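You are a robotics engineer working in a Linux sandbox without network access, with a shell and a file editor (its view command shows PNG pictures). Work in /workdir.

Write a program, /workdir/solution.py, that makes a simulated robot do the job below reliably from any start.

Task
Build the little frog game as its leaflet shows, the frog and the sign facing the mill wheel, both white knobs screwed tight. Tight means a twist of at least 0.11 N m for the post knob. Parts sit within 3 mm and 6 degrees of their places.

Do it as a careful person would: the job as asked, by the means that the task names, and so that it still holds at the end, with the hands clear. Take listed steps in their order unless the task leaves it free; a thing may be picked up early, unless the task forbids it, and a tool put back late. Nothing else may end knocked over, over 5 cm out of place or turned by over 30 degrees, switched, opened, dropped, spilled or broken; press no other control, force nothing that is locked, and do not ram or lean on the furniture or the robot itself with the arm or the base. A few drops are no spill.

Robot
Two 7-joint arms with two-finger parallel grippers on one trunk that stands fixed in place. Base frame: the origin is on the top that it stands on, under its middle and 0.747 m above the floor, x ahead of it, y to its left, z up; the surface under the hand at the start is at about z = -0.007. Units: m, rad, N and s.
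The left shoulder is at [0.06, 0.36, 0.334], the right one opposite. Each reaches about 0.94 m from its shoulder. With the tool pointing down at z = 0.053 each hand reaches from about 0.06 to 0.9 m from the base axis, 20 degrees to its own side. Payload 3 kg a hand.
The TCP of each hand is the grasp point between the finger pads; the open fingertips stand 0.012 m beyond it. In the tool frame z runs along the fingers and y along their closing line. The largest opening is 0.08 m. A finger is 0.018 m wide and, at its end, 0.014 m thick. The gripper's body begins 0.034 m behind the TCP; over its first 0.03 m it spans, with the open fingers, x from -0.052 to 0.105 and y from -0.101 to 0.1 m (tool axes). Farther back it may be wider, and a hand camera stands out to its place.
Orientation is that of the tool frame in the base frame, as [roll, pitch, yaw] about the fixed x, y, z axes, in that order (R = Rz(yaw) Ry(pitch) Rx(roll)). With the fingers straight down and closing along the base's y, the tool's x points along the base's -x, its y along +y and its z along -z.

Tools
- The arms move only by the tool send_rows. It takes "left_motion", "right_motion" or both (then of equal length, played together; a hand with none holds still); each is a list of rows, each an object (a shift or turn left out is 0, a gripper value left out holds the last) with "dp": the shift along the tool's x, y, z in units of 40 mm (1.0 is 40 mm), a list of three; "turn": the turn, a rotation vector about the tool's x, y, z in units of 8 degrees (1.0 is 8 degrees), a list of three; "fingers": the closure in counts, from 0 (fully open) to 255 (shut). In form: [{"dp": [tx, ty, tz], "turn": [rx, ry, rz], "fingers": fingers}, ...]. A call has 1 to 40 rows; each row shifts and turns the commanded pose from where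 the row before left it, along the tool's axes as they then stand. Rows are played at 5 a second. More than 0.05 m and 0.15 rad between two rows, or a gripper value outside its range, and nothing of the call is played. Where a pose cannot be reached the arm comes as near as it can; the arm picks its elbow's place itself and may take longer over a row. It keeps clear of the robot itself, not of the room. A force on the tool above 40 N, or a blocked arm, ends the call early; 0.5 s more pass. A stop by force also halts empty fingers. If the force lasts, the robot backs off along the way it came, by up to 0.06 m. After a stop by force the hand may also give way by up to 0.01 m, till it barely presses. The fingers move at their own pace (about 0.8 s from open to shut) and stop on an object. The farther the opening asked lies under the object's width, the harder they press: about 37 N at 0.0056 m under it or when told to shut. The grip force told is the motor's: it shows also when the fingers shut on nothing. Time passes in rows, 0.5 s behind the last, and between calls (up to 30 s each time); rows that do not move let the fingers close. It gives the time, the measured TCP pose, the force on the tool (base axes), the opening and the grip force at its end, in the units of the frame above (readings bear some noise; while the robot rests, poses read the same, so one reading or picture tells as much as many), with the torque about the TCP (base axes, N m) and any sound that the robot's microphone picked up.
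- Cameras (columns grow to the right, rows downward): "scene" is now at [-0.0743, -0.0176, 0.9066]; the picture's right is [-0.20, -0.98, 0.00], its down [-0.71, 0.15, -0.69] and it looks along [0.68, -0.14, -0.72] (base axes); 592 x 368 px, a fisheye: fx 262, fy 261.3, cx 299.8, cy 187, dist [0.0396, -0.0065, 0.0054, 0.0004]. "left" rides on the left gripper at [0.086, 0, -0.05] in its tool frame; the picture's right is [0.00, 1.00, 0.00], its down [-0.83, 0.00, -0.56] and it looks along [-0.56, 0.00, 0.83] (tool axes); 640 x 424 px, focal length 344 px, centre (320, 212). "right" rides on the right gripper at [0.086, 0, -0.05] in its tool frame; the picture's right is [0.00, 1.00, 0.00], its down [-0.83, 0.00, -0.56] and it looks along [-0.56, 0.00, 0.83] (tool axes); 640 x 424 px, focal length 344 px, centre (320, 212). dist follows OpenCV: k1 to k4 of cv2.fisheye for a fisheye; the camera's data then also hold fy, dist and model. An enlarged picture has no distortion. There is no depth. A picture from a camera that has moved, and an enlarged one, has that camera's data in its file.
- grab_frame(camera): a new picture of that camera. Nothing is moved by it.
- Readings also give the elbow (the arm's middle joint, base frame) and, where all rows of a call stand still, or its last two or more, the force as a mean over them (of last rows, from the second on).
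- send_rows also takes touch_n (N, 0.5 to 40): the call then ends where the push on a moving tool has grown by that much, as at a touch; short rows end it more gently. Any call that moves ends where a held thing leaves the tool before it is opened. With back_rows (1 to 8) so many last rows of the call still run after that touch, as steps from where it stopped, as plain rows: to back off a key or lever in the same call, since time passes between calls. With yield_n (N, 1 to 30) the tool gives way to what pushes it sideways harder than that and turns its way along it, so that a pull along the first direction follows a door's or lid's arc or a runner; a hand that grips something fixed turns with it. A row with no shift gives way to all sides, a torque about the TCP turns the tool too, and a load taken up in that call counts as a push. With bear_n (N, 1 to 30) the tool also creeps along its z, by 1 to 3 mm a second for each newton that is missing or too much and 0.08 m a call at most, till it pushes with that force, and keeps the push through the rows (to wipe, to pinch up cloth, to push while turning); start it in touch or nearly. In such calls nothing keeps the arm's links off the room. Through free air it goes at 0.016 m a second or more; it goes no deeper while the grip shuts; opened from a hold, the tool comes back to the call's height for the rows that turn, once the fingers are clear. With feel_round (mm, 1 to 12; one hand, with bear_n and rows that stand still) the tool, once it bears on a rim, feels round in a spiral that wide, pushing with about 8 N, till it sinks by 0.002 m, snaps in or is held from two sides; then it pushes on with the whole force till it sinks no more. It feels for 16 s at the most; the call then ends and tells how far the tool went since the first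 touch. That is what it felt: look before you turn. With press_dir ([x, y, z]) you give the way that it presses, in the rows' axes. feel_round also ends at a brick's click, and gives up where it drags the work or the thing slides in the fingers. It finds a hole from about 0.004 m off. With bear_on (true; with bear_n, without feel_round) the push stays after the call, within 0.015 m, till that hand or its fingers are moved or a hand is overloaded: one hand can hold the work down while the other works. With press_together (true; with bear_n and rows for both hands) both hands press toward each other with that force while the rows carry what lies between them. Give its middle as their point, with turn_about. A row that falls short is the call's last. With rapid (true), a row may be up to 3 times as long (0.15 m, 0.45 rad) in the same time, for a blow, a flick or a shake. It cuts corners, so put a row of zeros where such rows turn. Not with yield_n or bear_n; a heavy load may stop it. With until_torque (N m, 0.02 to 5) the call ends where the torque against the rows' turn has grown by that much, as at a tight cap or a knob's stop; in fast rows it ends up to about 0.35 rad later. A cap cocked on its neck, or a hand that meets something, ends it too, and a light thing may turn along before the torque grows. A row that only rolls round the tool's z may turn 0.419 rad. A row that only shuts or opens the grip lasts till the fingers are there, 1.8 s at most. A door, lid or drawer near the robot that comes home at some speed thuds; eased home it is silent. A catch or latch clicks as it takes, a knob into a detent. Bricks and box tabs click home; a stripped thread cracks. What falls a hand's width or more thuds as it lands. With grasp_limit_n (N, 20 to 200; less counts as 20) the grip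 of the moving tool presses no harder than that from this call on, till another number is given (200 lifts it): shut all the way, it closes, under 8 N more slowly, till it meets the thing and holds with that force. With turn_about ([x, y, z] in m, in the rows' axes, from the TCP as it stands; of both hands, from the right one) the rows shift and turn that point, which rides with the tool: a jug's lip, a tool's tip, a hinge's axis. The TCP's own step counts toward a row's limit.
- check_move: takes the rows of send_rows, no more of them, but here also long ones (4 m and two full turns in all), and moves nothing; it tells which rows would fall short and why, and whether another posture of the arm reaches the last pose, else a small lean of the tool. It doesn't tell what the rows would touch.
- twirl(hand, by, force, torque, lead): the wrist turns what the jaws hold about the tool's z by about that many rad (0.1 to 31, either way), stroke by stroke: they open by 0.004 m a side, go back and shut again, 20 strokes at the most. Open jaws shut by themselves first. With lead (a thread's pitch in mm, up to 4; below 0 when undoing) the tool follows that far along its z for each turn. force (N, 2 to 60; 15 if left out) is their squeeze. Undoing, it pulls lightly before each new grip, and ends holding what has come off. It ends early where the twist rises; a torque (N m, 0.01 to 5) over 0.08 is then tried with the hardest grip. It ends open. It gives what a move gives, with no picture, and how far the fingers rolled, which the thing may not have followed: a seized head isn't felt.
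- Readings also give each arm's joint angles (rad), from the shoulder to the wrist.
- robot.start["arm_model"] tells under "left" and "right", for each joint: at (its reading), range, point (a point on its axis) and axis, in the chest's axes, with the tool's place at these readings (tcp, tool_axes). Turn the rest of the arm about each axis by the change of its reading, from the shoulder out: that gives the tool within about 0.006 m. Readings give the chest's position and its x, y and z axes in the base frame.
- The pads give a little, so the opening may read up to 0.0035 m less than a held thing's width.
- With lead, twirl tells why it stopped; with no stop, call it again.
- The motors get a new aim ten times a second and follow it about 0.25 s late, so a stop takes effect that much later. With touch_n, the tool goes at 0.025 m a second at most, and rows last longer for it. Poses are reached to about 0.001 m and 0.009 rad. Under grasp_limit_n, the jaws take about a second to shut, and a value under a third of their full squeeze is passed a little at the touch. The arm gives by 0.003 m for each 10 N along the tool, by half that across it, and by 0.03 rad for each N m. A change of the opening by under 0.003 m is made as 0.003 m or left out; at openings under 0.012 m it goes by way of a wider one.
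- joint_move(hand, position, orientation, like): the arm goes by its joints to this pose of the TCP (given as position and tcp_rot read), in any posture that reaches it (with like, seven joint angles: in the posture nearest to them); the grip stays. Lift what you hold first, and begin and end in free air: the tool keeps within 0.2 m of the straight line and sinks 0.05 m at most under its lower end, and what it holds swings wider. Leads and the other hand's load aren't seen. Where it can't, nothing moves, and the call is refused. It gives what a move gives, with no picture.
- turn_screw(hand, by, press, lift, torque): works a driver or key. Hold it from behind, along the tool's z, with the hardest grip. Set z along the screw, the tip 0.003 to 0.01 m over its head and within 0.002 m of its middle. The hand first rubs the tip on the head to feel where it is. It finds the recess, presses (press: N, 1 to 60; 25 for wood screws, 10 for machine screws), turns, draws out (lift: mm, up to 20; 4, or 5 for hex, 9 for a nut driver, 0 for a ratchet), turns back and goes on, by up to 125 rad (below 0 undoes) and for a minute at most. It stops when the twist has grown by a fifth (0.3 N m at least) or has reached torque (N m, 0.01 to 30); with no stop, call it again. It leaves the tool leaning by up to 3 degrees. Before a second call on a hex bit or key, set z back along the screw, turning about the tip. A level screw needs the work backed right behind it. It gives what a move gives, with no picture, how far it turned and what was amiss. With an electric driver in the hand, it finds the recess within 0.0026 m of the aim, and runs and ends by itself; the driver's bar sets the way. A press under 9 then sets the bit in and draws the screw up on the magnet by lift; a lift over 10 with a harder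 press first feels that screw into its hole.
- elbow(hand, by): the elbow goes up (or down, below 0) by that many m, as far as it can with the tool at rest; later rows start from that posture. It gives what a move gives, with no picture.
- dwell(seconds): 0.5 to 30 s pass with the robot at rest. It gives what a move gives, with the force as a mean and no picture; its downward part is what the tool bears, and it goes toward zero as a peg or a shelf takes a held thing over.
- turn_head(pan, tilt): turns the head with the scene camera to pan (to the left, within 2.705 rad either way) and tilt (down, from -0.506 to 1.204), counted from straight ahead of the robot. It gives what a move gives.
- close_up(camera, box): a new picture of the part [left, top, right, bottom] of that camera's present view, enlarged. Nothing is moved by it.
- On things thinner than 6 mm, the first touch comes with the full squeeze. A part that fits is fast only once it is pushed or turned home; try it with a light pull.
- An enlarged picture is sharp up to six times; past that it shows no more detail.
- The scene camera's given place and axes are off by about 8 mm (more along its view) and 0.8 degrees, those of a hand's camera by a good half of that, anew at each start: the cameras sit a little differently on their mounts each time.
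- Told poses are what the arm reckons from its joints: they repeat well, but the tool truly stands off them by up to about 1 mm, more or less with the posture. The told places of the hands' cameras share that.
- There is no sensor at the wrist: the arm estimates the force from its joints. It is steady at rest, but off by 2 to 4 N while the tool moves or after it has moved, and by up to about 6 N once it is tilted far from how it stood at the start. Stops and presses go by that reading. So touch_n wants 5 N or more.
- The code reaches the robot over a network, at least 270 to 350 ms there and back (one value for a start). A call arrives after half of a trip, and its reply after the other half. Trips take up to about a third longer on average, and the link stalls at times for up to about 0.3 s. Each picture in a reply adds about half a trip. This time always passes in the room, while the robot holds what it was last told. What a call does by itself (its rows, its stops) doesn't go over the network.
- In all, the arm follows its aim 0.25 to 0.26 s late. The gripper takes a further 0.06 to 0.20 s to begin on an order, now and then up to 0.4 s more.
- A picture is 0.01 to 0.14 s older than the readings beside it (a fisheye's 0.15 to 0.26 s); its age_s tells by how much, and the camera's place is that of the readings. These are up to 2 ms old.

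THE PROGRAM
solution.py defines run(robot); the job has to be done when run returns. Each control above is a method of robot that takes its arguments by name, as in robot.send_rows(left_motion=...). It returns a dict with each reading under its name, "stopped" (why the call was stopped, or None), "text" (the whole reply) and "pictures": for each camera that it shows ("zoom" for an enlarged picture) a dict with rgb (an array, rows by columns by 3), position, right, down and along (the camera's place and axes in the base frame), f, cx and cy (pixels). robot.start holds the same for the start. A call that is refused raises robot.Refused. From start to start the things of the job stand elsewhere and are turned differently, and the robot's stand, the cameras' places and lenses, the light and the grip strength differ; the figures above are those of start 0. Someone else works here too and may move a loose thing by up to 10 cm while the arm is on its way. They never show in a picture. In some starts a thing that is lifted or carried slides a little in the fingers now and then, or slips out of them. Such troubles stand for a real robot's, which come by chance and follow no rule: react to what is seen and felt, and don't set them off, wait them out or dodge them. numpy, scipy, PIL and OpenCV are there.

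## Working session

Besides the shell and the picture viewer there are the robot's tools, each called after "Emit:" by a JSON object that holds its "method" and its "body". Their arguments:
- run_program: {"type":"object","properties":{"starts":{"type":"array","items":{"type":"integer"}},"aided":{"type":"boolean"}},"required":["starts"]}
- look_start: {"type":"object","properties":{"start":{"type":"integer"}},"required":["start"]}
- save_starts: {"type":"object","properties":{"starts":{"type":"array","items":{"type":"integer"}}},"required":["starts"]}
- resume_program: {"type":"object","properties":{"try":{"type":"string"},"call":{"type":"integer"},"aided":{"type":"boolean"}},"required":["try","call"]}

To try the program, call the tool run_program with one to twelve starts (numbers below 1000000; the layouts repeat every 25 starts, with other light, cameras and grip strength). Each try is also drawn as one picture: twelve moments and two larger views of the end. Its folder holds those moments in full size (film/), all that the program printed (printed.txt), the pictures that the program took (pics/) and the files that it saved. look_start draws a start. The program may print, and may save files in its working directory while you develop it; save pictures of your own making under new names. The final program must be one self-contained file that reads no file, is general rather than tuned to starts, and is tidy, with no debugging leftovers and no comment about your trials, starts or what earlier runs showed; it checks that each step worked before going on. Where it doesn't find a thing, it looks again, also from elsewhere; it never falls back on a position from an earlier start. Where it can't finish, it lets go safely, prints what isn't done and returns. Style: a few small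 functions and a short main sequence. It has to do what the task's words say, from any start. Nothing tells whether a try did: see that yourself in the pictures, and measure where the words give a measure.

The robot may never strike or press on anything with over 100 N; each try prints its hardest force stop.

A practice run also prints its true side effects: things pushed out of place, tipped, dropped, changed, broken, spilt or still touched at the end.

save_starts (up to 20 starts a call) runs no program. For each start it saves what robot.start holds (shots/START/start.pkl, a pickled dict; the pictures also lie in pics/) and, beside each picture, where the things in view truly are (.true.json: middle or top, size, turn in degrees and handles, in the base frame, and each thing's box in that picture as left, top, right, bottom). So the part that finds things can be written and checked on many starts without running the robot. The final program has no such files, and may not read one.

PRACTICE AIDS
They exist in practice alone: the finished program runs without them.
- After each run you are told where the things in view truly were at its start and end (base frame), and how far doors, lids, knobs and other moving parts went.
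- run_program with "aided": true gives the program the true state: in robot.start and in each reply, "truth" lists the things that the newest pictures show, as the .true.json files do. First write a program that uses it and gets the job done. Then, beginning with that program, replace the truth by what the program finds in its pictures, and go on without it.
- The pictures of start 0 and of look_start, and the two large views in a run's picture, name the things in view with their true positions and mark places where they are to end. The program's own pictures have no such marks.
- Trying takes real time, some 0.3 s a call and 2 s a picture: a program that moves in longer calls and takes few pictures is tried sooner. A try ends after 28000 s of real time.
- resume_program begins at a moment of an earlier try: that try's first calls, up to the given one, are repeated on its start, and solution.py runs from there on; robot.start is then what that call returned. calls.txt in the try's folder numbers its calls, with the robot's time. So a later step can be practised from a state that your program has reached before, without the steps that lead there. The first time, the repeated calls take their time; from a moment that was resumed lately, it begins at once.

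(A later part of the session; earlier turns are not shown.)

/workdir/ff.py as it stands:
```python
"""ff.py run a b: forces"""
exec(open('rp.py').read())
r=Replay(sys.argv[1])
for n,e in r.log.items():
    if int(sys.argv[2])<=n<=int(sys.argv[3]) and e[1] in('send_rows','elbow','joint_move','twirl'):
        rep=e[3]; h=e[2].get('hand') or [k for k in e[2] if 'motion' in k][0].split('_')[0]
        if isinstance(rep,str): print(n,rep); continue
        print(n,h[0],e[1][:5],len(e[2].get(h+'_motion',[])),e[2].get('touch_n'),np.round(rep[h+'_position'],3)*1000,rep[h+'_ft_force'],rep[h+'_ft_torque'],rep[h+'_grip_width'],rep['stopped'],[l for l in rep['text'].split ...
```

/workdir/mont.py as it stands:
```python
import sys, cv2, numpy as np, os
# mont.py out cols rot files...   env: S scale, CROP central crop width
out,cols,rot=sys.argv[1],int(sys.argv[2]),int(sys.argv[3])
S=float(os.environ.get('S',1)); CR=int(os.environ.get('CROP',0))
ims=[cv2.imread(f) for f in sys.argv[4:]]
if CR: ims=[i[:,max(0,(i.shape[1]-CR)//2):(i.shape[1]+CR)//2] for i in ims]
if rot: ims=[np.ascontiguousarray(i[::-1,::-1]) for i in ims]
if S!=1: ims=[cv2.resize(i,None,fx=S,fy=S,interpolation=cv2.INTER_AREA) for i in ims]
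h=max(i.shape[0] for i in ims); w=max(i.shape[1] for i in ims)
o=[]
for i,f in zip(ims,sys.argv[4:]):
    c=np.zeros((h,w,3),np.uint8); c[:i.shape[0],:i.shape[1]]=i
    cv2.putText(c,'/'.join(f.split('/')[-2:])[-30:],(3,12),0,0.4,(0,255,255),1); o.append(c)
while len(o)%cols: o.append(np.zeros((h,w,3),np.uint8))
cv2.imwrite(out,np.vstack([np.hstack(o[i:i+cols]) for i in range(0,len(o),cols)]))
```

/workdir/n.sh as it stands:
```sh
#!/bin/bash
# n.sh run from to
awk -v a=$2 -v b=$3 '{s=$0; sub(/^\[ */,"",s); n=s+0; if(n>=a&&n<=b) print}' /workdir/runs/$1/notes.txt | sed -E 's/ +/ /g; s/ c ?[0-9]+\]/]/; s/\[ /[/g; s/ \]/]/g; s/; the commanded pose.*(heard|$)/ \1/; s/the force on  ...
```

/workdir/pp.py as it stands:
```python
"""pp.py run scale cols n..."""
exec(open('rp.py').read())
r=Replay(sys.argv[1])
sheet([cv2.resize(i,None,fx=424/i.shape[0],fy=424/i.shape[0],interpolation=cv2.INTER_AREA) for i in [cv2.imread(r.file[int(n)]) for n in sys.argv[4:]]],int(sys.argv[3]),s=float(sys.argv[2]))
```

Emit:
{"method": "run_program", "body": {"starts": [12,13,14,15,16,17,18,19,20,21]}}

```text
start 12: the program ran to its end; ended at 1402 s after 612 calls; force stops 0; side effects: none; picture: runs/017_start12/film.png
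truly, at the start (base frame, m): frog game case middle [0.387, 0.025, 0.085], turned -1.0 degrees; sign panel middle [0.427, 0.292, 0.063], turned -94.0 degrees; side panel middle [0.307, 0.3, 0.028], turned -94.0 degrees; side panel middle [0.367, 0.296, 0.028], turned -94.0 degrees; brass frog middle [0.439, -0.193, 0.035], turned 87.0 degrees; brass bridge middle [0.334, -0.169, 0.029], turned -99.0 degrees; brass bridge middle [0.29, -0.294, 0.029], turned 83.0 degrees; mill wheel middle [0.389, -0.234, 0.03], turned -99.0 degrees; brass sun middle [0.45, -0.299, 0.041], turned -99.0 degrees; post knob middle [0.402, -0.157, 0.024], turned -99.0 degrees; post knob middle [0.383, -0.352, 0.02], turned -5.0 degrees; pump piston leaflet middle [0.66, -0.258, 0.132], turned -93.0 degrees; frog game leaflet middle [0.658, 0.351, 0.132], turned -89.0 degrees; figure board middle [0.394, -0.235, 0.018], turned -99.0 degrees
truly, at the end (base frame, m): frog game case middle [0.386, 0.023, 0.085], turned -1.0 degrees; sign panel middle [0.388, 0.131, 0.114], turned -1.0 degrees; side panel middle [0.504, 0.022, 0.079], turned -91.0 degrees; side panel middle [0.268, 0.025, 0.079], turned -91.0 degrees; brass frog middle [0.387, 0.056, 0.086], turned -1.0 degrees; brass bridge middle [0.455, -0.033, 0.08], turned -1.0 degrees; brass bridge middle [0.315, -0.03, 0.08], turned -1.0 degrees; mill wheel middle [0.385, -0.032, 0.081], turned 179.0 degrees; brass sun middle [0.387, 0.131, 0.19], turned -1.0 degrees; post knob middle [0.506, 0.129, 0.175], turned -86.0 degrees; post knob middle [0.27, 0.133, 0.175], turned -137.0 degrees
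497: Trouble: the knob is not where it was seen.
612: The frog game is built.

start 13: the program ran to its end; ended at 1406 s after 617 calls; force stops 0; side effects: none; picture: runs/017_start13/film.png
truly, at the start (base frame, m): frog game case middle [0.324, 0.102, 0.082], turned -84.0 degrees; sign panel middle [0.371, 0.388, 0.061], turned -83.0 degrees; side panel middle [0.252, 0.373, 0.026], turned -83.0 degrees; side panel middle [0.312, 0.38, 0.026], turned -83.0 degrees; brass frog middle [0.473, -0.076, 0.029], turned 54.0 degrees; brass bridge middle [0.29, -0.1, 0.026], turned -84.0 degrees; brass bridge middle [0.354, -0.243, 0.026], turned -147.0 degrees; mill wheel middle [0.36, -0.148, 0.028], turned -84.0 degrees; brass sun middle [0.435, -0.195, 0.039], turned -84.0 degrees; post knob middle [0.352, -0.07, 0.022], turned -84.0 degrees; post knob middle [0.486, -0.237, 0.018], turned 178.0 degrees; frog game leaflet middle [0.589, 0.476, 0.129], turned -89.0 degrees; pump piston leaflet middle [0.668, -0.125, 0.129], turned -84.0 degrees; panel rack middle [0.312, 0.38, 0.008], turned -83.0 degrees; figure board middle [0.365, -0.147, 0.016], turned -84.0 degrees
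truly, at the end (base frame, m): frog game case middle [0.324, 0.102, 0.082], turned -84.0 degrees; sign panel middle [0.431, 0.113, 0.112], turned -84.0 degrees; side panel middle [0.337, -0.016, 0.077], turned -174.0 degrees; side panel middle [0.313, 0.219, 0.077], turned -174.0 degrees; brass frog middle [0.357, 0.105, 0.083], turned -84.0 degrees; brass bridge middle [0.277, 0.026, 0.077], turned -84.0 degrees; brass bridge middle [0.263, 0.166, 0.077], turned -84.0 degrees; mill wheel middle [0.27, 0.096, 0.079], turned -84.0 degrees; brass sun middle [0.431, 0.113, 0.188], turned -84.0 degrees; post knob middle [0.42, 0.23, 0.173], turned -58.0 degrees; post knob middle [0.444, -0.005, 0.173], turned -124.0 degrees; frog game leaflet middle [0.589, 0.476, 0.129], turned -89.0 degrees
617: The frog game is built.

start 14: the program ran to its end; ended at 1634 s after 764 calls; force stops 0; side effects: none; picture: runs/017_start14/film.png
truly, at the start (base frame, m): frog game case middle [0.361, -0.026, 0.082], turned -80.0 degrees; sign panel middle [0.406, 0.256, 0.061], turned -83.0 degrees; side panel middle [0.287, 0.242, 0.026], turned -83.0 degrees; side panel middle [0.346, 0.249, 0.026], turned -83.0 degrees; brass frog middle [0.485, -0.265, 0.032], turned -94.0 degrees; brass bridge middle [0.345, -0.274, 0.026], turned 110.0 degrees; brass bridge middle [0.349, -0.366, 0.026], turned -94.0 degrees; mill wheel middle [0.418, -0.315, 0.028], turned -94.0 degrees; brass sun middle [0.484, -0.375, 0.039], turned -94.0 degrees; post knob middle [0.423, -0.238, 0.022], turned -94.0 degrees; post knob middle [0.39, -0.392, 0.022], turned 113.0 degrees; frog game leaflet middle [0.59, 0.24, 0.129], turned -88.0 degrees; figure board middle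 [0.423, -0.316, 0.016], turned -94.0 degrees; pump piston leaflet middle [0.713, -0.25, 0.129], turned -83.0 degrees; panel rack middle [0.346, 0.249, 0.008], turned -83.0 degrees
truly, at the end (base frame, m): frog game case middle [0.359, -0.028, 0.082], turned -81.0 degrees; sign panel middle [0.466, -0.009, 0.112], turned -81.0 degrees; side panel middle [0.379, -0.144, 0.077], turned -171.0 degrees; side panel middle [0.34, 0.089, 0.077], turned -170.0 degrees; brass frog middle [0.391, -0.022, 0.083], turned -81.0 degrees; brass bridge middle [0.317, -0.106, 0.077], turned 99.0 degrees; brass bridge middle [0.293, 0.033, 0.077], turned -80.0 degrees; mill wheel middle [0.306, -0.037, 0.079], turned -81.0 degrees; brass sun middle [0.466, -0.009, 0.188], turned -81.0 degrees; post knob middle [0.485, -0.126, 0.173], turned -82.0 degrees; post knob middle [0.446, 0.106, 0.173], turned -178.0 degrees
557: The bridge is no longer in its seat.
573: The bridge is no longer in its seat.
618: Trouble: the bridge has swung too far in the fingers.
764: The frog game is built.

start 15: the program ran to its end; ended at 1470 s after 850 calls; force stops 0; side effects: none; picture: runs/017_start15/film.png
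truly, at the start (base frame, m): frog game case middle [0.305, 0.05, 0.085], turned 178.0 degrees; sign panel middle [0.436, 0.32, 0.063], turned -86.0 degrees; side panel middle [0.316, 0.312, 0.028], turned -86.0 degrees; side panel middle [0.376, 0.316, 0.028], turned -86.0 degrees; brass frog middle [0.423, -0.166, 0.035], turned -107.0 degrees; brass bridge middle [0.268, -0.156, 0.029], turned -89.0 degrees; brass bridge middle [0.252, -0.266, 0.029], turned 108.0 degrees; mill wheel middle [0.334, -0.209, 0.031], turned -89.0 degrees; brass sun middle [0.405, -0.263, 0.041], turned -89.0 degrees; post knob middle [0.31, -0.112, 0.024], turned 132.0 degrees; post knob middle [0.457, -0.256, 0.02], turned 35.0 degrees; frog game leaflet middle [0.609, 0.328, 0.132], turned -84.0 degrees; pump piston leaflet middle [0.651, -0.224, 0.132], turned -90.0 degrees; panel rack middle [0.376, 0.316, 0.011], turned -86.0 degrees; figure board middle [0.339, -0.209, 0.018], turned -89.0 degrees
truly, at the end (base frame, m): frog game case middle [0.305, 0.05, 0.085], turned 178.0 degrees; sign panel middle [0.301, -0.058, 0.114], turned 178.0 degrees; side panel middle [0.187, 0.055, 0.079], turned -92.0 degrees; side panel middle [0.423, 0.047, 0.079], turned -92.0 degrees; brass frog middle [0.304, 0.018, 0.086], turned 178.0 degrees; brass bridge middle [0.237, 0.108, 0.08], turned -2.0 degrees; brass bridge middle [0.377, 0.103, 0.08], turned 178.0 degrees; mill wheel middle [0.307, 0.106, 0.082], turned -2.0 degrees; brass sun middle [0.446, 0.34, 0.012], turned 122.0 degrees; post knob middle [0.403, -0.428, 0.015], turned 100.0 degrees; post knob middle [0.457, -0.256, 0.02], turned 35.0 degrees
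441: Trouble: the sun cannot be made out in the fingers.
444: Trouble: the sun slipped from the fingers.
478: Trouble: the sun cannot be gripped.
509: Trouble: the sun cannot be gripped.
538: Trouble: the sun cannot be gripped.
579: Trouble: the fingers missed the sun.
626: Trouble: the fingers met something on their way to the sun.
655: Trouble: the sun cannot be gripped.
699: Trouble: the fingers met something on their way to the sun.
727: Trouble: the sun cannot be gripped.
768: Trouble: the fingers missed the sun.
818: Trouble: the sun slipped from the fingers.
828: Trouble: the sun cannot be gripped.
850: Not fitted: sun, knob, knob.

start 16: the program ran to its end; ended at 1581 s after 683 calls; force stops 0; side effects: none; picture: runs/017_start16/film.png
truly, at the start (base frame, m): frog game case middle [0.341, 0.071, 0.077], turned -92.0 degrees; sign panel middle [0.442, 0.331, 0.056], turned -94.0 degrees; side panel middle [0.322, 0.338, 0.021], turned -94.0 degrees; side panel middle [0.382, 0.334, 0.021], turned -94.0 degrees; brass frog middle [0.408, -0.151, 0.027], turned -96.0 degrees; brass bridge middle [0.262, -0.183, 0.008], turned 161.0 degrees; brass bridge middle [0.25, -0.267, 0.021], turned 64.0 degrees; mill wheel middle [0.339, -0.198, 0.023], turned -96.0 degrees; brass sun middle [0.403, -0.261, 0.034], turned -96.0 degrees; post knob middle [0.326, -0.104, 0.017], turned 150.0 degrees; post knob middle [0.454, -0.23, 0.013], turned 100.0 degrees; pump piston leaflet middle [0.651, -0.224, 0.124], turned -94.0 degrees; frog game leaflet middle [0.623, 0.322, 0.124], turned -87.0 degrees; figure board middle [0.344, -0.199, 0.011], turned -96.0 degrees; panel rack middle [0.382, 0.334, 0.003], turned -94.0 degrees
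truly, at the end (base frame, m): frog game case middle [0.34, 0.072, 0.077], turned -91.0 degrees; sign panel middle [0.448, 0.069, 0.107], turned -91.0 degrees; side panel middle [0.339, -0.046, 0.072], turned 179.0 degrees; side panel middle [0.343, 0.19, 0.072], turned 179.0 degrees; brass frog middle [0.373, 0.071, 0.078], turned -92.0 degrees; brass bridge middle [0.287, 0.143, 0.072], turned 89.0 degrees; brass bridge middle [0.283, 0.003, 0.072], turned 89.0 degrees; mill wheel middle [0.286, 0.073, 0.074], turned -91.0 degrees; brass sun middle [0.448, 0.069, 0.183], turned -91.0 degrees; post knob middle [0.451, 0.187, 0.168], turned 171.0 degrees; post knob middle [0.445, -0.049, 0.168], turned 157.0 degrees
212: Trouble: the bridge is not where it was seen.
683: The frog game is built.

start 17: the program ran to its end; ended at 1638 s after 723 calls; force stops 0; side effects: none; picture: runs/017_start17/film.png
truly, at the start (base frame, m): frog game case middle [0.36, 0.075, 0.077], turned -98.0 degrees; sign panel middle [0.489, 0.329, 0.055], turned -101.0 degrees; side panel middle [0.371, 0.352, 0.02], turned -101.0 degrees; side panel middle [0.43, 0.34, 0.02], turned -101.0 degrees; brass frog middle [0.455, -0.118, 0.027], turned 97.0 degrees; brass bridge middle [0.292, -0.125, 0.021], turned -97.0 degrees; brass bridge middle [0.242, -0.204, 0.016], turned 168.0 degrees; mill wheel middle [0.349, -0.188, 0.022], turned -97.0 degrees; brass sun middle [0.412, -0.251, 0.033], turned -97.0 degrees; post knob middle [0.359, -0.11, 0.016], turned -97.0 degrees; post knob middle [0.29, -0.296, 0.013], turned -14.0 degrees; pump piston leaflet middle [0.644, -0.227, 0.124], turned -97.0 degrees; frog game leaflet middle [0.676, 0.364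, 0.124], turned -92.0 degrees; panel rack middle [0.43, 0.34, 0.003], turned -101.0 degrees
truly, at the end (base frame, m): frog game case middle [0.359, 0.074, 0.077], turned -98.0 degrees; sign panel middle [0.466, 0.061, 0.106], turned -98.0 degrees; side panel middle [0.341, -0.042, 0.071], turned -8.0 degrees; side panel middle [0.377, 0.191, 0.071], turned 172.0 degrees; brass frog middle [0.392, 0.07, 0.078], turned -98.0 degrees; brass bridge middle [0.295, 0.013, 0.072], turned -98.0 degrees; brass bridge middle [0.315, 0.151, 0.072], turned 82.0 degrees; mill wheel middle [0.305, 0.082, 0.073], turned -98.0 degrees; brass sun middle [0.467, 0.061, 0.182], turned -98.0 degrees; post knob middle [0.45, -0.058, 0.167], turned -100.0 degrees; post knob middle [0.483, 0.176, 0.167], turned -5.0 degrees
355: Trouble: the sign slipped from the fingers.
394: Trouble: the sign slipped from the fingers.
723: The frog game is built.

start 18: the program ran to its end; ended at 1413 s after 591 calls; force stops 0; side effects: none; picture: runs/017_start18/film.png
truly, at the start (base frame, m): frog game case middle [0.334, 0.056, 0.079], turned -87.0 degrees; sign panel middle [0.439, 0.334, 0.057], turned -86.0 degrees; side panel middle [0.319, 0.326, 0.022], turned -86.0 degrees; side panel middle [0.379, 0.33, 0.022], turned -86.0 degrees; brass frog middle [0.502, -0.167, 0.025], turned 4.0 degrees; brass bridge middle [0.312, -0.206, 0.023], turned 103.0 degrees; brass bridge middle [0.295, -0.316, 0.014], turned -25.0 degrees; mill wheel middle [0.383, -0.205, 0.024], turned -88.0 degrees; brass sun middle [0.455, -0.258, 0.035], turned -88.0 degrees; post knob middle [0.381, -0.127, 0.018], turned -88.0 degrees; post knob middle [0.37, -0.288, 0.018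], turned 127.0 degrees; frog game leaflet middle [0.672, 0.244, 0.126], turned -91.0 degrees; figure board middle [0.389, -0.204, 0.012], turned -88.0 degrees; pump piston leaflet middle [0.693, -0.206, 0.126], turned -88.0 degrees
truly, at the end (base frame, m): frog game case middle [0.333, 0.056, 0.079], turned -87.0 degrees; sign panel middle [0.442, 0.062, 0.108], turned -87.0 degrees; side panel middle [0.34, -0.061, 0.073], turned -177.0 degrees; side panel middle [0.328, 0.174, 0.073], turned -177.0 degrees; brass frog middle [0.366, 0.058, 0.08], turned -87.0 degrees; brass bridge middle [0.282, -0.017, 0.074], turned 93.0 degrees; brass bridge middle [0.275, 0.124, 0.074], turned 93.0 degrees; mill wheel middle [0.279, 0.053, 0.075], turned -87.0 degrees; brass sun middle [0.442, 0.063, 0.184], turned -87.0 degrees; post knob middle [0.436, 0.179, 0.169], turned -79.0 degrees; post knob middle [0.447, -0.056, 0.169], turned 150.0 degrees
57: Trouble: the frog is jammed in the board.
591: The frog game is built.

start 19: the program ran to its end; ended at 1681 s after 710 calls; force stops 0; side effects: none; picture: runs/017_start19/film.png
truly, at the start (base frame, m): frog game case middle [0.345, -0.098, 0.08], turned -97.0 degrees; sign panel middle [0.433, 0.162, 0.059], turned -96.0 degrees; side panel middle [0.313, 0.174, 0.024], turned -96.0 degrees; side panel middle [0.373, 0.168, 0.024], turned -96.0 degrees; brass frog middle [0.412, -0.284, 0.03], turned 164.0 degrees; brass bridge middle [0.285, -0.249, 0.024], turned -6.0 degrees; brass bridge middle [0.262, -0.466, 0.02], turned -83.0 degrees; mill wheel middle [0.335, -0.359, 0.026], turned -98.0 degrees; brass sun middle [0.396, -0.424, 0.037], turned -98.0 degrees; post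 knob middle [0.347, -0.282, 0.02], turned -98.0 degrees; post knob middle [0.353, -0.425, 0.02], turned 0.0 degrees; figure board middle [0.34, -0.36, 0.014], turned -98.0 degrees; frog game leaflet middle [0.647, 0.143, 0.127], turned -97.0 degrees; pump piston leaflet middle [0.619, -0.401, 0.127], turned -96.0 degrees
truly, at the end (base frame, m): frog game case middle [0.342, -0.098, 0.08], turned -97.0 degrees; sign panel middle [0.448, -0.111, 0.11], turned -97.0 degrees; side panel middle [0.328, -0.216, 0.075], turned 173.0 degrees; side panel middle [0.356, 0.019, 0.075], turned 173.0 degrees; brass frog middle [0.375, -0.102, 0.081], turned -98.0 degrees; brass bridge middle [0.296, -0.022, 0.075], turned 83.0 degrees; brass bridge middle [0.279, -0.161, 0.075], turned 83.0 degrees; mill wheel middle [0.287, -0.092, 0.077], turned -97.0 degrees; brass sun middle [0.448, -0.111, 0.186], turned -97.0 degrees; post knob middle [0.463, 0.006, 0.171], turned -86.0 degrees; post knob middle [0.435, -0.229, 0.171], turned 81.0 degrees
197: Trouble: the fingers met something on their way to the bridge.
616: The bridge is no longer in its seat.
710: The frog game is built.

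start 20: the program ran to its end; ended at 1427 s after 604 calls; force stops 0; side effects: none; picture: runs/017_start20/film.png
truly, at the start (base frame, m): frog game case middle [0.327, -0.002, 0.085], turned -82.0 degrees; sign panel middle [0.387, 0.275, 0.063], turned -86.0 degrees; side panel middle [0.267, 0.267, 0.028], turned -86.0 degrees; side panel middle [0.327, 0.271, 0.028], turned -86.0 degrees; brass frog middle [0.459, -0.242, 0.035], turned -94.0 degrees; brass bridge middle [0.329, -0.244, 0.029], turned 141.0 degrees; brass bridge middle [0.313, -0.361, 0.015], turned -13.0 degrees; mill wheel middle [0.392, -0.292, 0.03], turned -94.0 degrees; brass sun middle [0.458, -0.352, 0.041], turned -94.0 degrees; post knob middle [0.398, -0.214, 0.024], turned -94.0 degrees; post knob middle [0.387, -0.37, 0.024], turned -94.0 degrees; figure board middle [0.397, -0.293, 0.018], turned -94.0 degrees; frog game leaflet middle [0.579, 0.27, 0.132], turned -94.0 degrees; pump piston leaflet middle [0.671, -0.241, 0.132], turned -85.0 degrees
truly, at the end (base frame, m): frog game case middle [0.327, -0.002, 0.085], turned -82.0 degrees; sign panel middle [0.434, 0.013, 0.114], turned -82.0 degrees; side panel middle [0.343, -0.118, 0.079], turned -172.0 degrees; side panel middle [0.311, 0.115, 0.079], turned -172.0 degrees; brass frog middle [0.359, 0.003, 0.086], turned -82.0 degrees; brass bridge middle [0.282, -0.079, 0.08], turned 98.0 degrees; brass bridge middle [0.263, 0.06, 0.08], turned 98.0 degrees; mill wheel middle [0.272, -0.01, 0.081], turned -82.0 degrees; brass sun middle [0.434, 0.013, 0.19], turned -82.0 degrees; post knob middle [0.45, -0.104, 0.175], turned -78.0 degrees; post knob middle [0.418, 0.13, 0.175], turned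 -42.0 degrees
604: The frog game is built.

start 21: the program ran to its end; ended at 1374 s after 579 calls; force stops 0; side effects: none; picture: runs/017_start21/film.png
truly, at the start (base frame, m): frog game case middle [0.284, 0.027, 0.085], turned -86.0 degrees; sign panel middle [0.416, 0.294, 0.064], turned -91.0 degrees; side panel middle [0.296, 0.296, 0.029], turned -91.0 degrees; side panel middle [0.356, 0.295, 0.029], turned -91.0 degrees; brass frog middle [0.408, -0.203, 0.035], turned -89.0 degrees; brass bridge middle [0.283, -0.186, 0.029], turned -25.0 degrees; brass bridge middle [0.279, -0.337, 0.029], turned -93.0 degrees; mill wheel middle [0.346, -0.259, 0.031], turned -89.0 degrees; brass sun middle [0.417, -0.313, 0.042], turned -89.0 degrees; post knob middle [0.345, -0.181, 0.025], turned -89.0 degrees; post knob middle [0.332, -0.325, 0.025], turned 46.0 degrees; pump piston leaflet middle [0.653, -0.248, 0.132], turned -91.0 degrees; figure board middle [0.351, -0.259, 0.019], turned -89.0 degrees
truly, at the end (base frame, m): frog game case middle [0.284, 0.026, 0.085], turned -87.0 degrees; sign panel middle [0.392, 0.032, 0.115], turned -86.0 degrees; side panel middle [0.292, -0.092, 0.08], turned -176.0 degrees; side panel middle [0.277, 0.144, 0.08], turned -177.0 degrees; brass frog middle [0.317, 0.028, 0.086], turned -87.0 degrees; brass bridge middle [0.233, -0.047, 0.08], turned -87.0 degrees; brass bridge middle [0.225, 0.092, 0.08], turned 93.0 degrees; mill wheel middle [0.23, 0.022, 0.082], turned -87.0 degrees; brass sun middle [0.392, 0.033, 0.191], turned -86.0 degrees; post knob middle [0.399, -0.085, 0.176], turned -74.0 degrees; post knob middle [0.384, 0.151, 0.176], turned 75.0 degrees
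50: Trouble: the fingers met something on their way to the frog.
579: The frog game is built.
```

```bash
cd /workdir; rm -rf src_017; cp -r src src_017; ./n.sh 017_start15 405 480 | grep -v -E "sits|watch" | cut -c1-150; grep -h " board " runs/01[67]_*/notes.txt | grep -v " at " | awk '{print $NF}' | sort -n | head -24 | tr '\n' ' '; ./n.sh 017_start18 40 58 | cut -c1-130
```

```text
[414 738s] SNAP 9 sun
[422 738s] TAKE sun right cost 0.8 grip [0. 0. 53.] [180. 0. 180.] lean 5 open 24
[426 750s] look [405.2 -263.3 8.5] [0. 0. 90.6] ch [0.9 5. 0.1] [4.8 -1.3 2.5] 0.92
[428 753s] look [405.3 -263.4 8.4] [0. 0. 90.6] ch [-0.1 -0. -0.1] [0. 0. -0.] 0.92
[431 758s] board 0.93
[433 762s] board 0.78
[433 762s] held 0.0072
[433 762s] GOAL [300.8 -58.5 157.9] [-0.2 -0.2 177.9]
[441 773s] meas [0.9 0.2 32.6] [0.1 -0.1 -0.1] ch [0. 0. 0.] [0. 0. 0.] 0.23 60 
[441 773s] PRINT Trouble: the sun cannot be made out in the fingers.
[442 782s] LAY
[444 785s] stop: row 9 (right hand): the held thing left the tool 
[444 785s] PRINT Trouble: the sun slipped from the fingers.
[469 793s] SNAP 10 sun
[476 793s] search sun 1 [0.38 -0.16] [298.4 -61.9 156.3] [7.3 -0.4 -179.4] 0.67
[476 793s] search sun 4 [0.38 -0.16] [326.3 -119.6 11.4] [-89.3 -0.9 142.6] 0.81
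[478 793s] PRINT Trouble: the sun cannot be gripped.
0.0 0.0 0.0 0.0 0.0 0.0 0.0 0.0 0.0 0.23 0.37 0.42 0.47 0.49 0.55 0.59 0.6 0.62 0.62 0.62 0.63 0.63 0.63 0.63 [42 58s] TAKE frog right cost 1.4 grip [-0.8 -2. 27.9] [180. -15. 0.] lean 10 open 69
[47 128s] look [490.4 -165.3 1.9] [2. 26.4 4.5] ch [-0.1 -0.4 1.1] [1.5 1.7 -0.2] 0.77
[49 130s] look [489.4 -165.4 2.2] [1.8 27.7 4.4] ch [-1. -0.1 -0.2] [-0.2 1.3 -0.1] 0.71
[52 137s] board 0.84
[54 140s] board 0.23
[57 148s] PRINT Trouble: the frog is jammed in the board.
```

```bash
cd /workdir && ./n.sh 017_start14 535 620 | grep -v -E "watch|lower" | cut -c1-140;  ./n.sh 017_start19 595 650 | grep -v -E "watch|lower" | cut -c1-140
```

```text
[542 1329s] sits frog [-0.1 0. -0.3] [0.9 -0.1 0.5] 0.7 2 
[545 1329s] sits mill wheel [0.5 0.2 -0.] [-15.2 -0.4 -0.1] 0.89 3 
[548 1329s] sits bridge [0.3 -0.8 0.6] [4.8 -0.5 -0.1] 0.85 1 LOST
[557 1348s] sits bridge [0.1 0.2 0.6] [6. -0.1 0.1] 0.92 1 LOST
[557 1348s] PRINT The bridge is no longer in its seat.
[564 1362s] sits bridge [-0.1 -0.3 0.5] [5.1 0.3 0.1] 0.93 1 LOST
[573 1376s] sits bridge [0. 0.4 0.5] [6.3 0. 0.] 0.96 1 LOST
[573 1376s] PRINT The bridge is no longer in its seat.
[580 1389s] sits side panel [0.1 0.4 0.1] [-0.5 -0. -0.] 0.98 1 
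[583 1389s] sits side panel [-0.4 -0.4 -0.] [-0.1 -0. 0.1] 0.97 1 
[586 1389s] sits sign [-1. 1.2 -0.7] [0.4 -0.1 -0.] 0.83 1 
[589 1389s] sits sun [-0.2 -0.4 0.9] [-0.6 0.2 -0.] 0.93 1 
[592 1389s] sits knob [-0.1 -0.1 0.2] [-0. -0. 0.] 0.94 1 
[595 1389s] sits knob [0.2 0.1 0.1] [0. -0.3 -0.] 0.94 1 
[595 1389s] SNAP 11 bridge
[598 1389s] search bridge 2 [0.32 -0.11] [289.3 30.9 55.5] [-1.6 -1.3 -81.1] 0.94
[600 1389s] search bridge 2 [0.29 0.03] [315.3 -108.5 59.7] [5.2 -6.9 -83.2] 0.86
[601 1389s] TAKE bridge right cost 0.7 grip [0. 0. 38.] [180. 0. 0.] lean 2 open 30
[605 1427s] look [295.5 34.7 53.9] [9.5 2.4 -80.2] ch [-2.9 6.7 -1.3] [11.1 3.7 1.] 0.85
[607 1429s] look [294.6 33.5 57.2] [7.5 1.8 -80.3] ch [1. -0.5 3.4] [-1.9 -0.6 0.] 0.9
[611 1438s] held 0.0138
[611 1438s] GOAL [317. -105.7 56.] [0. -0. -80.3]
[618 1447s] meas [-0.2 3.4 36.5] [0.2 0.1 0.1] ch [-0.7 0.2 -0.8] [0. 0.1 0.] 0.87 1 
[618 1447s] PRINT Trouble: the bridge has swung too far in the fingers.
[620 1455s] LAY
[598 1546s] sits frog [-0.1 0.6 -0.3] [0.9 -0. -0.5] 0.76 2 
[601 1546s] sits mill wheel [0.5 -0.3 -0.] [14.8 0. -0.1] 0.9 3 
[604 1546s] sits bridge [-0.3 0.2 0.4] [0.5 0.3 0.1] 0.94 1 
[607 1546s] sits bridge [-0.8 -0.5 0.9] [5.5 1.3 0.6] 0.91 1 LOST
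[616 1568s] sits bridge [0. 0.1 0.4] [5.7 -0.1 -0.1] 0.95 1 LOST
[616 1568s] PRINT The bridge is no longer in its seat.
[622 1580s] sits side panel [-0.1 -0.4 -0.1] [-0.3 0.1 -0.] 0.98 1 
[625 1580s] sits side panel [-0.2 -0.1 -0.1] [-0.1 0. 0.1] 0.98 1 
[628 1580s] sits sign [-0.6 -0.2 -0.7] [0.3 0.1 0.] 0.96 1 
[631 1580s] sits sun [0. -0.3 0.4] [-0.6 -0.2 -0.3] 0.9 1 
[634 1580s] sits knob [0.2 0.1 -0.1] [-0.2 -0.2 0.] 0.94 1 
[637 1580s] sits knob [0. -0.2 -0.1] [-0.2 -0.4 0.] 0.96 1 
[637 1580s] SNAP 13 bridge
[640 1580s] search bridge 2 [0.3 -0.02] [290.8 -22.1 59.3] [1.2 2.5 81.7] 0.94
[641 1580s] TAKE bridge right cost 0.7 grip [0. 0. 38.] [180. 0. 180.] lean 3 open 30
[646 1611s] look [292.4 -23. 60.3] [-0. -0. 83.5] ch [-0.7 -1.7 0.9] [-1.3 -2.5 1.9] 0.85
[648 1613s] look [292.3 -26.5 57.6] [-0.4 4.8 84.5] ch [-3.5 -0.2 -2.6] [-0.4 4.8 1.] 0.74
```

```bash
cd /workdir && python ff.py 017_start15 430 446 | sed -E 's/ +/ /g' | cut -c1-170; S=0.75 python mont.py v/a.png 1 0 runs/017_start15/d0441_m.jpg; python pp.py 017_start18 0.6 2 52 54; cp v/a.png v/b.png; S=0.7 python mont.py v/a.png 1 0 runs/017_start15/d0441_m.jpg v/b.png
```

```text
430 r send_ 1 None [ 406. -263. 62.] [-0.2, -2.6, 1.8] [0.25, 0.25, -0.05] 0.0081 None []
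432 r send_ 10 15 [ 405. -264. 107.] [-1.5, -2.4, -1.8] [0.31, 0.06, 0.07] 0.0072 None []
434 r send_ 18 None [300. -59. 244.] [-2.3, -1.5, -1.0] [0.26, 0.02, -0.01] 0.0072 None []
435 r elbow 0 None [300. -59. 244.] [-2.3, -1.5, -0.4] [0.31, 0.01, 0.01] 0.0072 None []
437 l send_ 1 None [379. 600. 440.] [0.4, 1.1, 0.3] [-0.08, 0.21, 0.15] 0.08 None []
438 l send_ 14 None [396. 203. 425.] [0.9, 2.3, 0.1] [-0.01, 0.21, -0.06] 0.08 None []
442 l send_ 14 None [380. 601. 441.] [0.5, 1.0, 1.0] [-0.05, 0.01, 0.2] 0.08 None []
444 r send_ 26 None [ 380. -161. 265.] [-1.4, -0.4, 1.2] [0.16, 0.09, 0.04] 0.0 stopped in row 9 (right hand): the held thing left the tool; the commanded pose is now the
445 r send_ 18 None [ 380. -600. 440.] [-1.5, 0.4, 0.5] [0.15, 0.11, 0.0] 0.0 None []
446 r elbow 0 None [ 380. -600. 440.] [-1.6, 0.3, 0.6] [0.15, 0.09, -0.01] 0.0 None []
```

View /workdir/v/a.png

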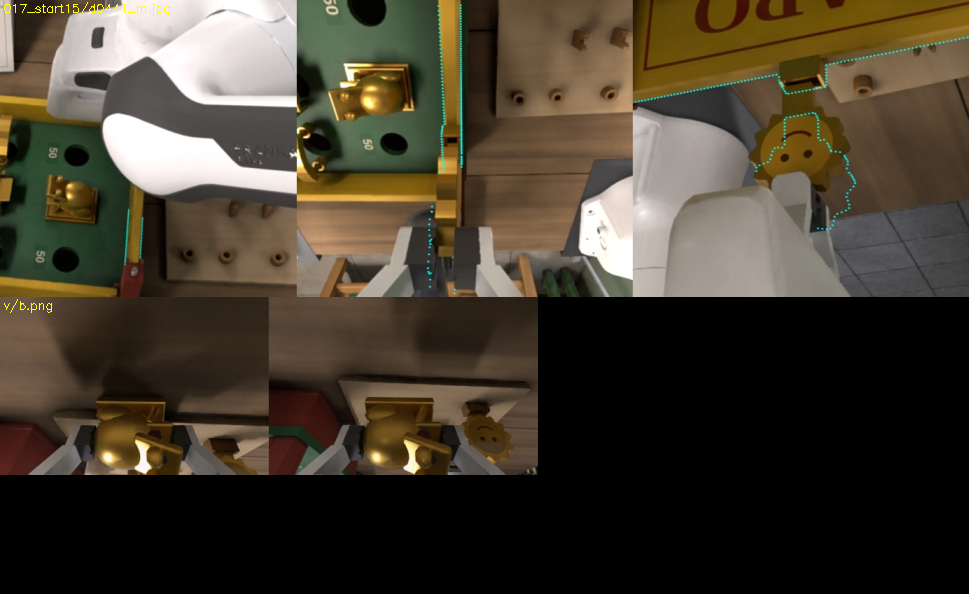

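```bash
cd /workdir && ./n.sh 017_start15 500 830 | grep -v -E "sits|watch|SNAP" | cut -c1-150; ./n.sh 017_start15 30 40 | grep -E "at (case|figure|knob)"; cat why.py
```

```text
[507 793s] search sun 1 [0.31 -0.15] [298.1 -61.8 156.5] [7.5 -0.5 -179.1] 0.65
[507 793s] search sun 4 [0.31 -0.15] [326.3 -119.5 11.9] [-90.5 -1.4 142.8] 0.68
[507 793s] search sun 51 [0.31 -0.15] [326.3 -119.5 11.8] [-90.4 0.7 142.6] 0.7
[509 793s] PRINT Trouble: the sun cannot be gripped.
[538 793s] search sun 1 [0.31 -0.15] [298.5 -61.8 156.7] [7.4 0.1 -179.1] 0.64
[538 793s] search sun 4 [0.31 -0.15] [326.3 -119.4 11.6] [-89.7 -1. 142.8] 0.64
[538 793s] search sun 51 [0.31 -0.15] [327.2 -120.6 7.] [-84.5 -8.7 142.3] 0.74
[538 793s] PRINT Trouble: the sun cannot be gripped.
[567 793s] search sun 1 [0.31 -0.15] [298.3 -62. 156.1] [7.4 -0.4 -178.8] 0.68
[567 793s] search sun 4 [0.31 -0.15] [326.9 -120.7 13.5] [-94.7 -10.2 144.] 0.69
[567 793s] search sun 51 [0.31 -0.15] [298.3 -62. 156.1] [7.4 -0.4 -178.8] 0.68
[568 793s] TAKE sun left cost 0.8 grip [0. 0. 53.] [180. 0. 180.] lean 7 open 24
[573 988s] look [296.9 -61.8 158.9] [12.3 -1.7 172.2] ch [1.4 0.2 2.7] [5. -2.4 -8.7] 0.58
[575 991s] look [300.9 -62.3 151.6] [11.7 0.4 175.5] ch [-4.2 -1.6 -7.] [-0.6 2.8 2.7] 0.83
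[579 1000s] PRINT Trouble: the fingers missed the sun.
[612 1007s] search sun 1 [0.3 -0.06] [227.3 107.6 66.5] [-0.3 -5.6 175.8] 0.53
[612 1007s] search sun 4 [0.3 -0.06] [326.2 -119.5 11.6] [-89.2 -0.2 142.7] 0.67
[612 1007s] search sun 51 [0.3 -0.06] [326.2 -119.5 11.5] [-89.2 -0.2 142.7] 0.68
[617 1067s] search sun 51 [0.3 -0.06] [325.1 -119.3 12.6] [-87.4 -11.4 142.5] 0.88
[618 1067s] TAKE sun right cost 6.6 grip [3.7 -7.5 36.1] [93.3 -38. -170.6] lean 0 open 72
[622 1104s] look [325.3 -119.5 11.1] [-88.4 -1. 143.] ch [-0.5 1.5 -0.1] [-1. -0. 10.4] 0.92
[624 1107s] look [325.5 -119.8 11.3] [-88.8 -1. 143.] ch [-0.3 -0.3 0.1] [-0.4 0. 0.1] 0.94
[625 1111s] stop: row 13 (right hand): TOUCH 
[626 1113s] PRINT Trouble: the fingers met something on their way to the sun.
[655 1120s] PRINT Trouble: the sun cannot be gripped.
[684 1120s] search sun 1 [0.31 -0.15] [298.2 -61.9 156.7] [7.7 -0.4 -179.2] 0.65
[684 1120s] search sun 4 [0.31 -0.15] [298.2 -61.9 156.7] [7.7 -0.4 -179.2] 0.65
[684 1120s] search sun 51 [0.31 -0.15] [298.2 -61.9 156.7] [7.7 -0.4 -179.2] 0.65
[689 1204s] search sun 51 [0.31 -0.15] [325.6 -119.1 10.5] [-84.6 10.7 143.5] 0.9
[690 1204s] TAKE sun right cost 7.6 grip [0.5 -8.6 36.5] [96.7 -37.2 165.1] lean 0 open 72
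[695 1242s] look [325.5 -119.1 10.2] [-84. 7.4 143.3] ch [0.1 0.3 0.1] [0.6 -0.2 -3.4] 0.78
[697 1244s] look [325.4 -119.4 11.5] [-89.1 -1. 143.] ch [-0.3 -1.2 0.3] [-5.1 -0.6 -8.4] 0.91
[698 1249s] stop: row 13 (right hand): TOUCH 
[699 1251s] PRINT Trouble: the fingers met something on their way to the sun.
[727 1256s] PRINT Trouble: the sun cannot be gripped.
[756 1256s] search sun 1 [0.31 -0.15] [297.7 -61.7 157.8] [7.5 -0.3 -179.3] 0.67
[756 1256s] search sun 4 [0.31 -0.15] [297.7 -61.7 157.8] [7.5 -0.3 -179.3] 0.67
[756 1256s] search sun 51 [0.31 -0.15] [297.7 -61.7 157.8] [7.5 -0.3 -179.3] 0.67
[757 1256s] TAKE sun right cost 0.9 grip [0. 0. 53.] [180. 0. 0.] lean 8 open 24
[762 1337s] look [295.1 -62.2 161.3] [12.3 -1.2 -178.7] ch [2.7 0.9 3.4] [4.8 -0.8 0.8] 0.45
[764 1340s] look [295.9 -59. 158.1] [13.7 2.4 -179.6] ch [-1. -3.8 -2.4] [1.3 3.3 -1.7] 0.76
[768 1349s] PRINT Trouble: the fingers missed the sun.
[802 1358s] search sun 1 [0.29 -0.05] [230.9 107.7 65.1] [0.5 1.2 -4.8] 0.54
[802 1358s] search sun 4 [0.29 -0.05] [270.4 -127.4 8.5] [-86.3 -3.3 -127.5] 0.69
[802 1358s] search sun 51 [0.29 -0.05] [326.9 -120.6 13.6] [-96.7 -14.8 144.6] 0.57
[803 1358s] TAKE sun left cost 7.1 grip [-1.8 -14.2 37.6] [118.4 46.1 -142.6] lean 20 open 67
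[808 1417s] look [269.8 -127.1 12.] [-88.7 -0.9 -127.5] ch [0.3 -3.5 -0.5] [-2.4 0.1 2.4] 0.68
[810 1420s] look [269.6 -127.5 12.4] [-90.1 0.3 -127.4] ch [0.5 -0.4 0.1] [-1.3 -0. 1.2] 0.65
[813 1426s] board 0.93
[815 1429s] board 0.76
[815 1429s] held 0.0508
[815 1429s] LAY
[817 1436s] stop: row 24 (left hand): the held thing left the tool 
[818 1439s] PRINT Trouble: the sun slipped from the fingers.
[828 1446s] search sun 1 [0.36 0.51] [524.7 415.1 10.6] [-11.2 0.3 -95.8] 0.53
[828 1446s] search sun 4 [0.36 0.51] [473.8 356.6 12.8] [-89.7 -0.2 121.6] 0.91
[828 1446s] PRINT Trouble: the sun cannot be gripped.
[36 59s] at case [305.2 50.4 -0.3] [0. -0. 177.8]
[36 59s] at knob [451.5 -256.8 4.7] [-15. 11. -52.6]
[36 59s] at knob [309.6 -111.9 8.6] [-3.2 -0.4 -88.8]
[36 59s] at figure board [340.8 -208.2 -0.3] [-0. -0. -89.]
exec(open('rp.py').read())
for a in sys.argv[1:]:
    run,ns=a.split(':'); r=Replay(run)
    for n in map(int,ns.split(',')):
        e=r.log[n]; h=e[2].get('hand') or [k for k in e[2] if 'motion' in k][0].split('_')[0]; rep=e[3]
        ex=[l for l in rep['text'].splitlines() if not l.startswith(('left_','right_','time_s','chest','head','left joints allow','right joints allow'))]
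        print(run,n,e[1],h,len(e[2].get(h+'_motion',[])),rep.get(h+'_position'),np.round(np.degrees(rep.get(h+'_tcp_rot',0))),rep.get(h+'_joint angles'),rep.get(h+'_elbow'),' '.join(ex)[:400])
```

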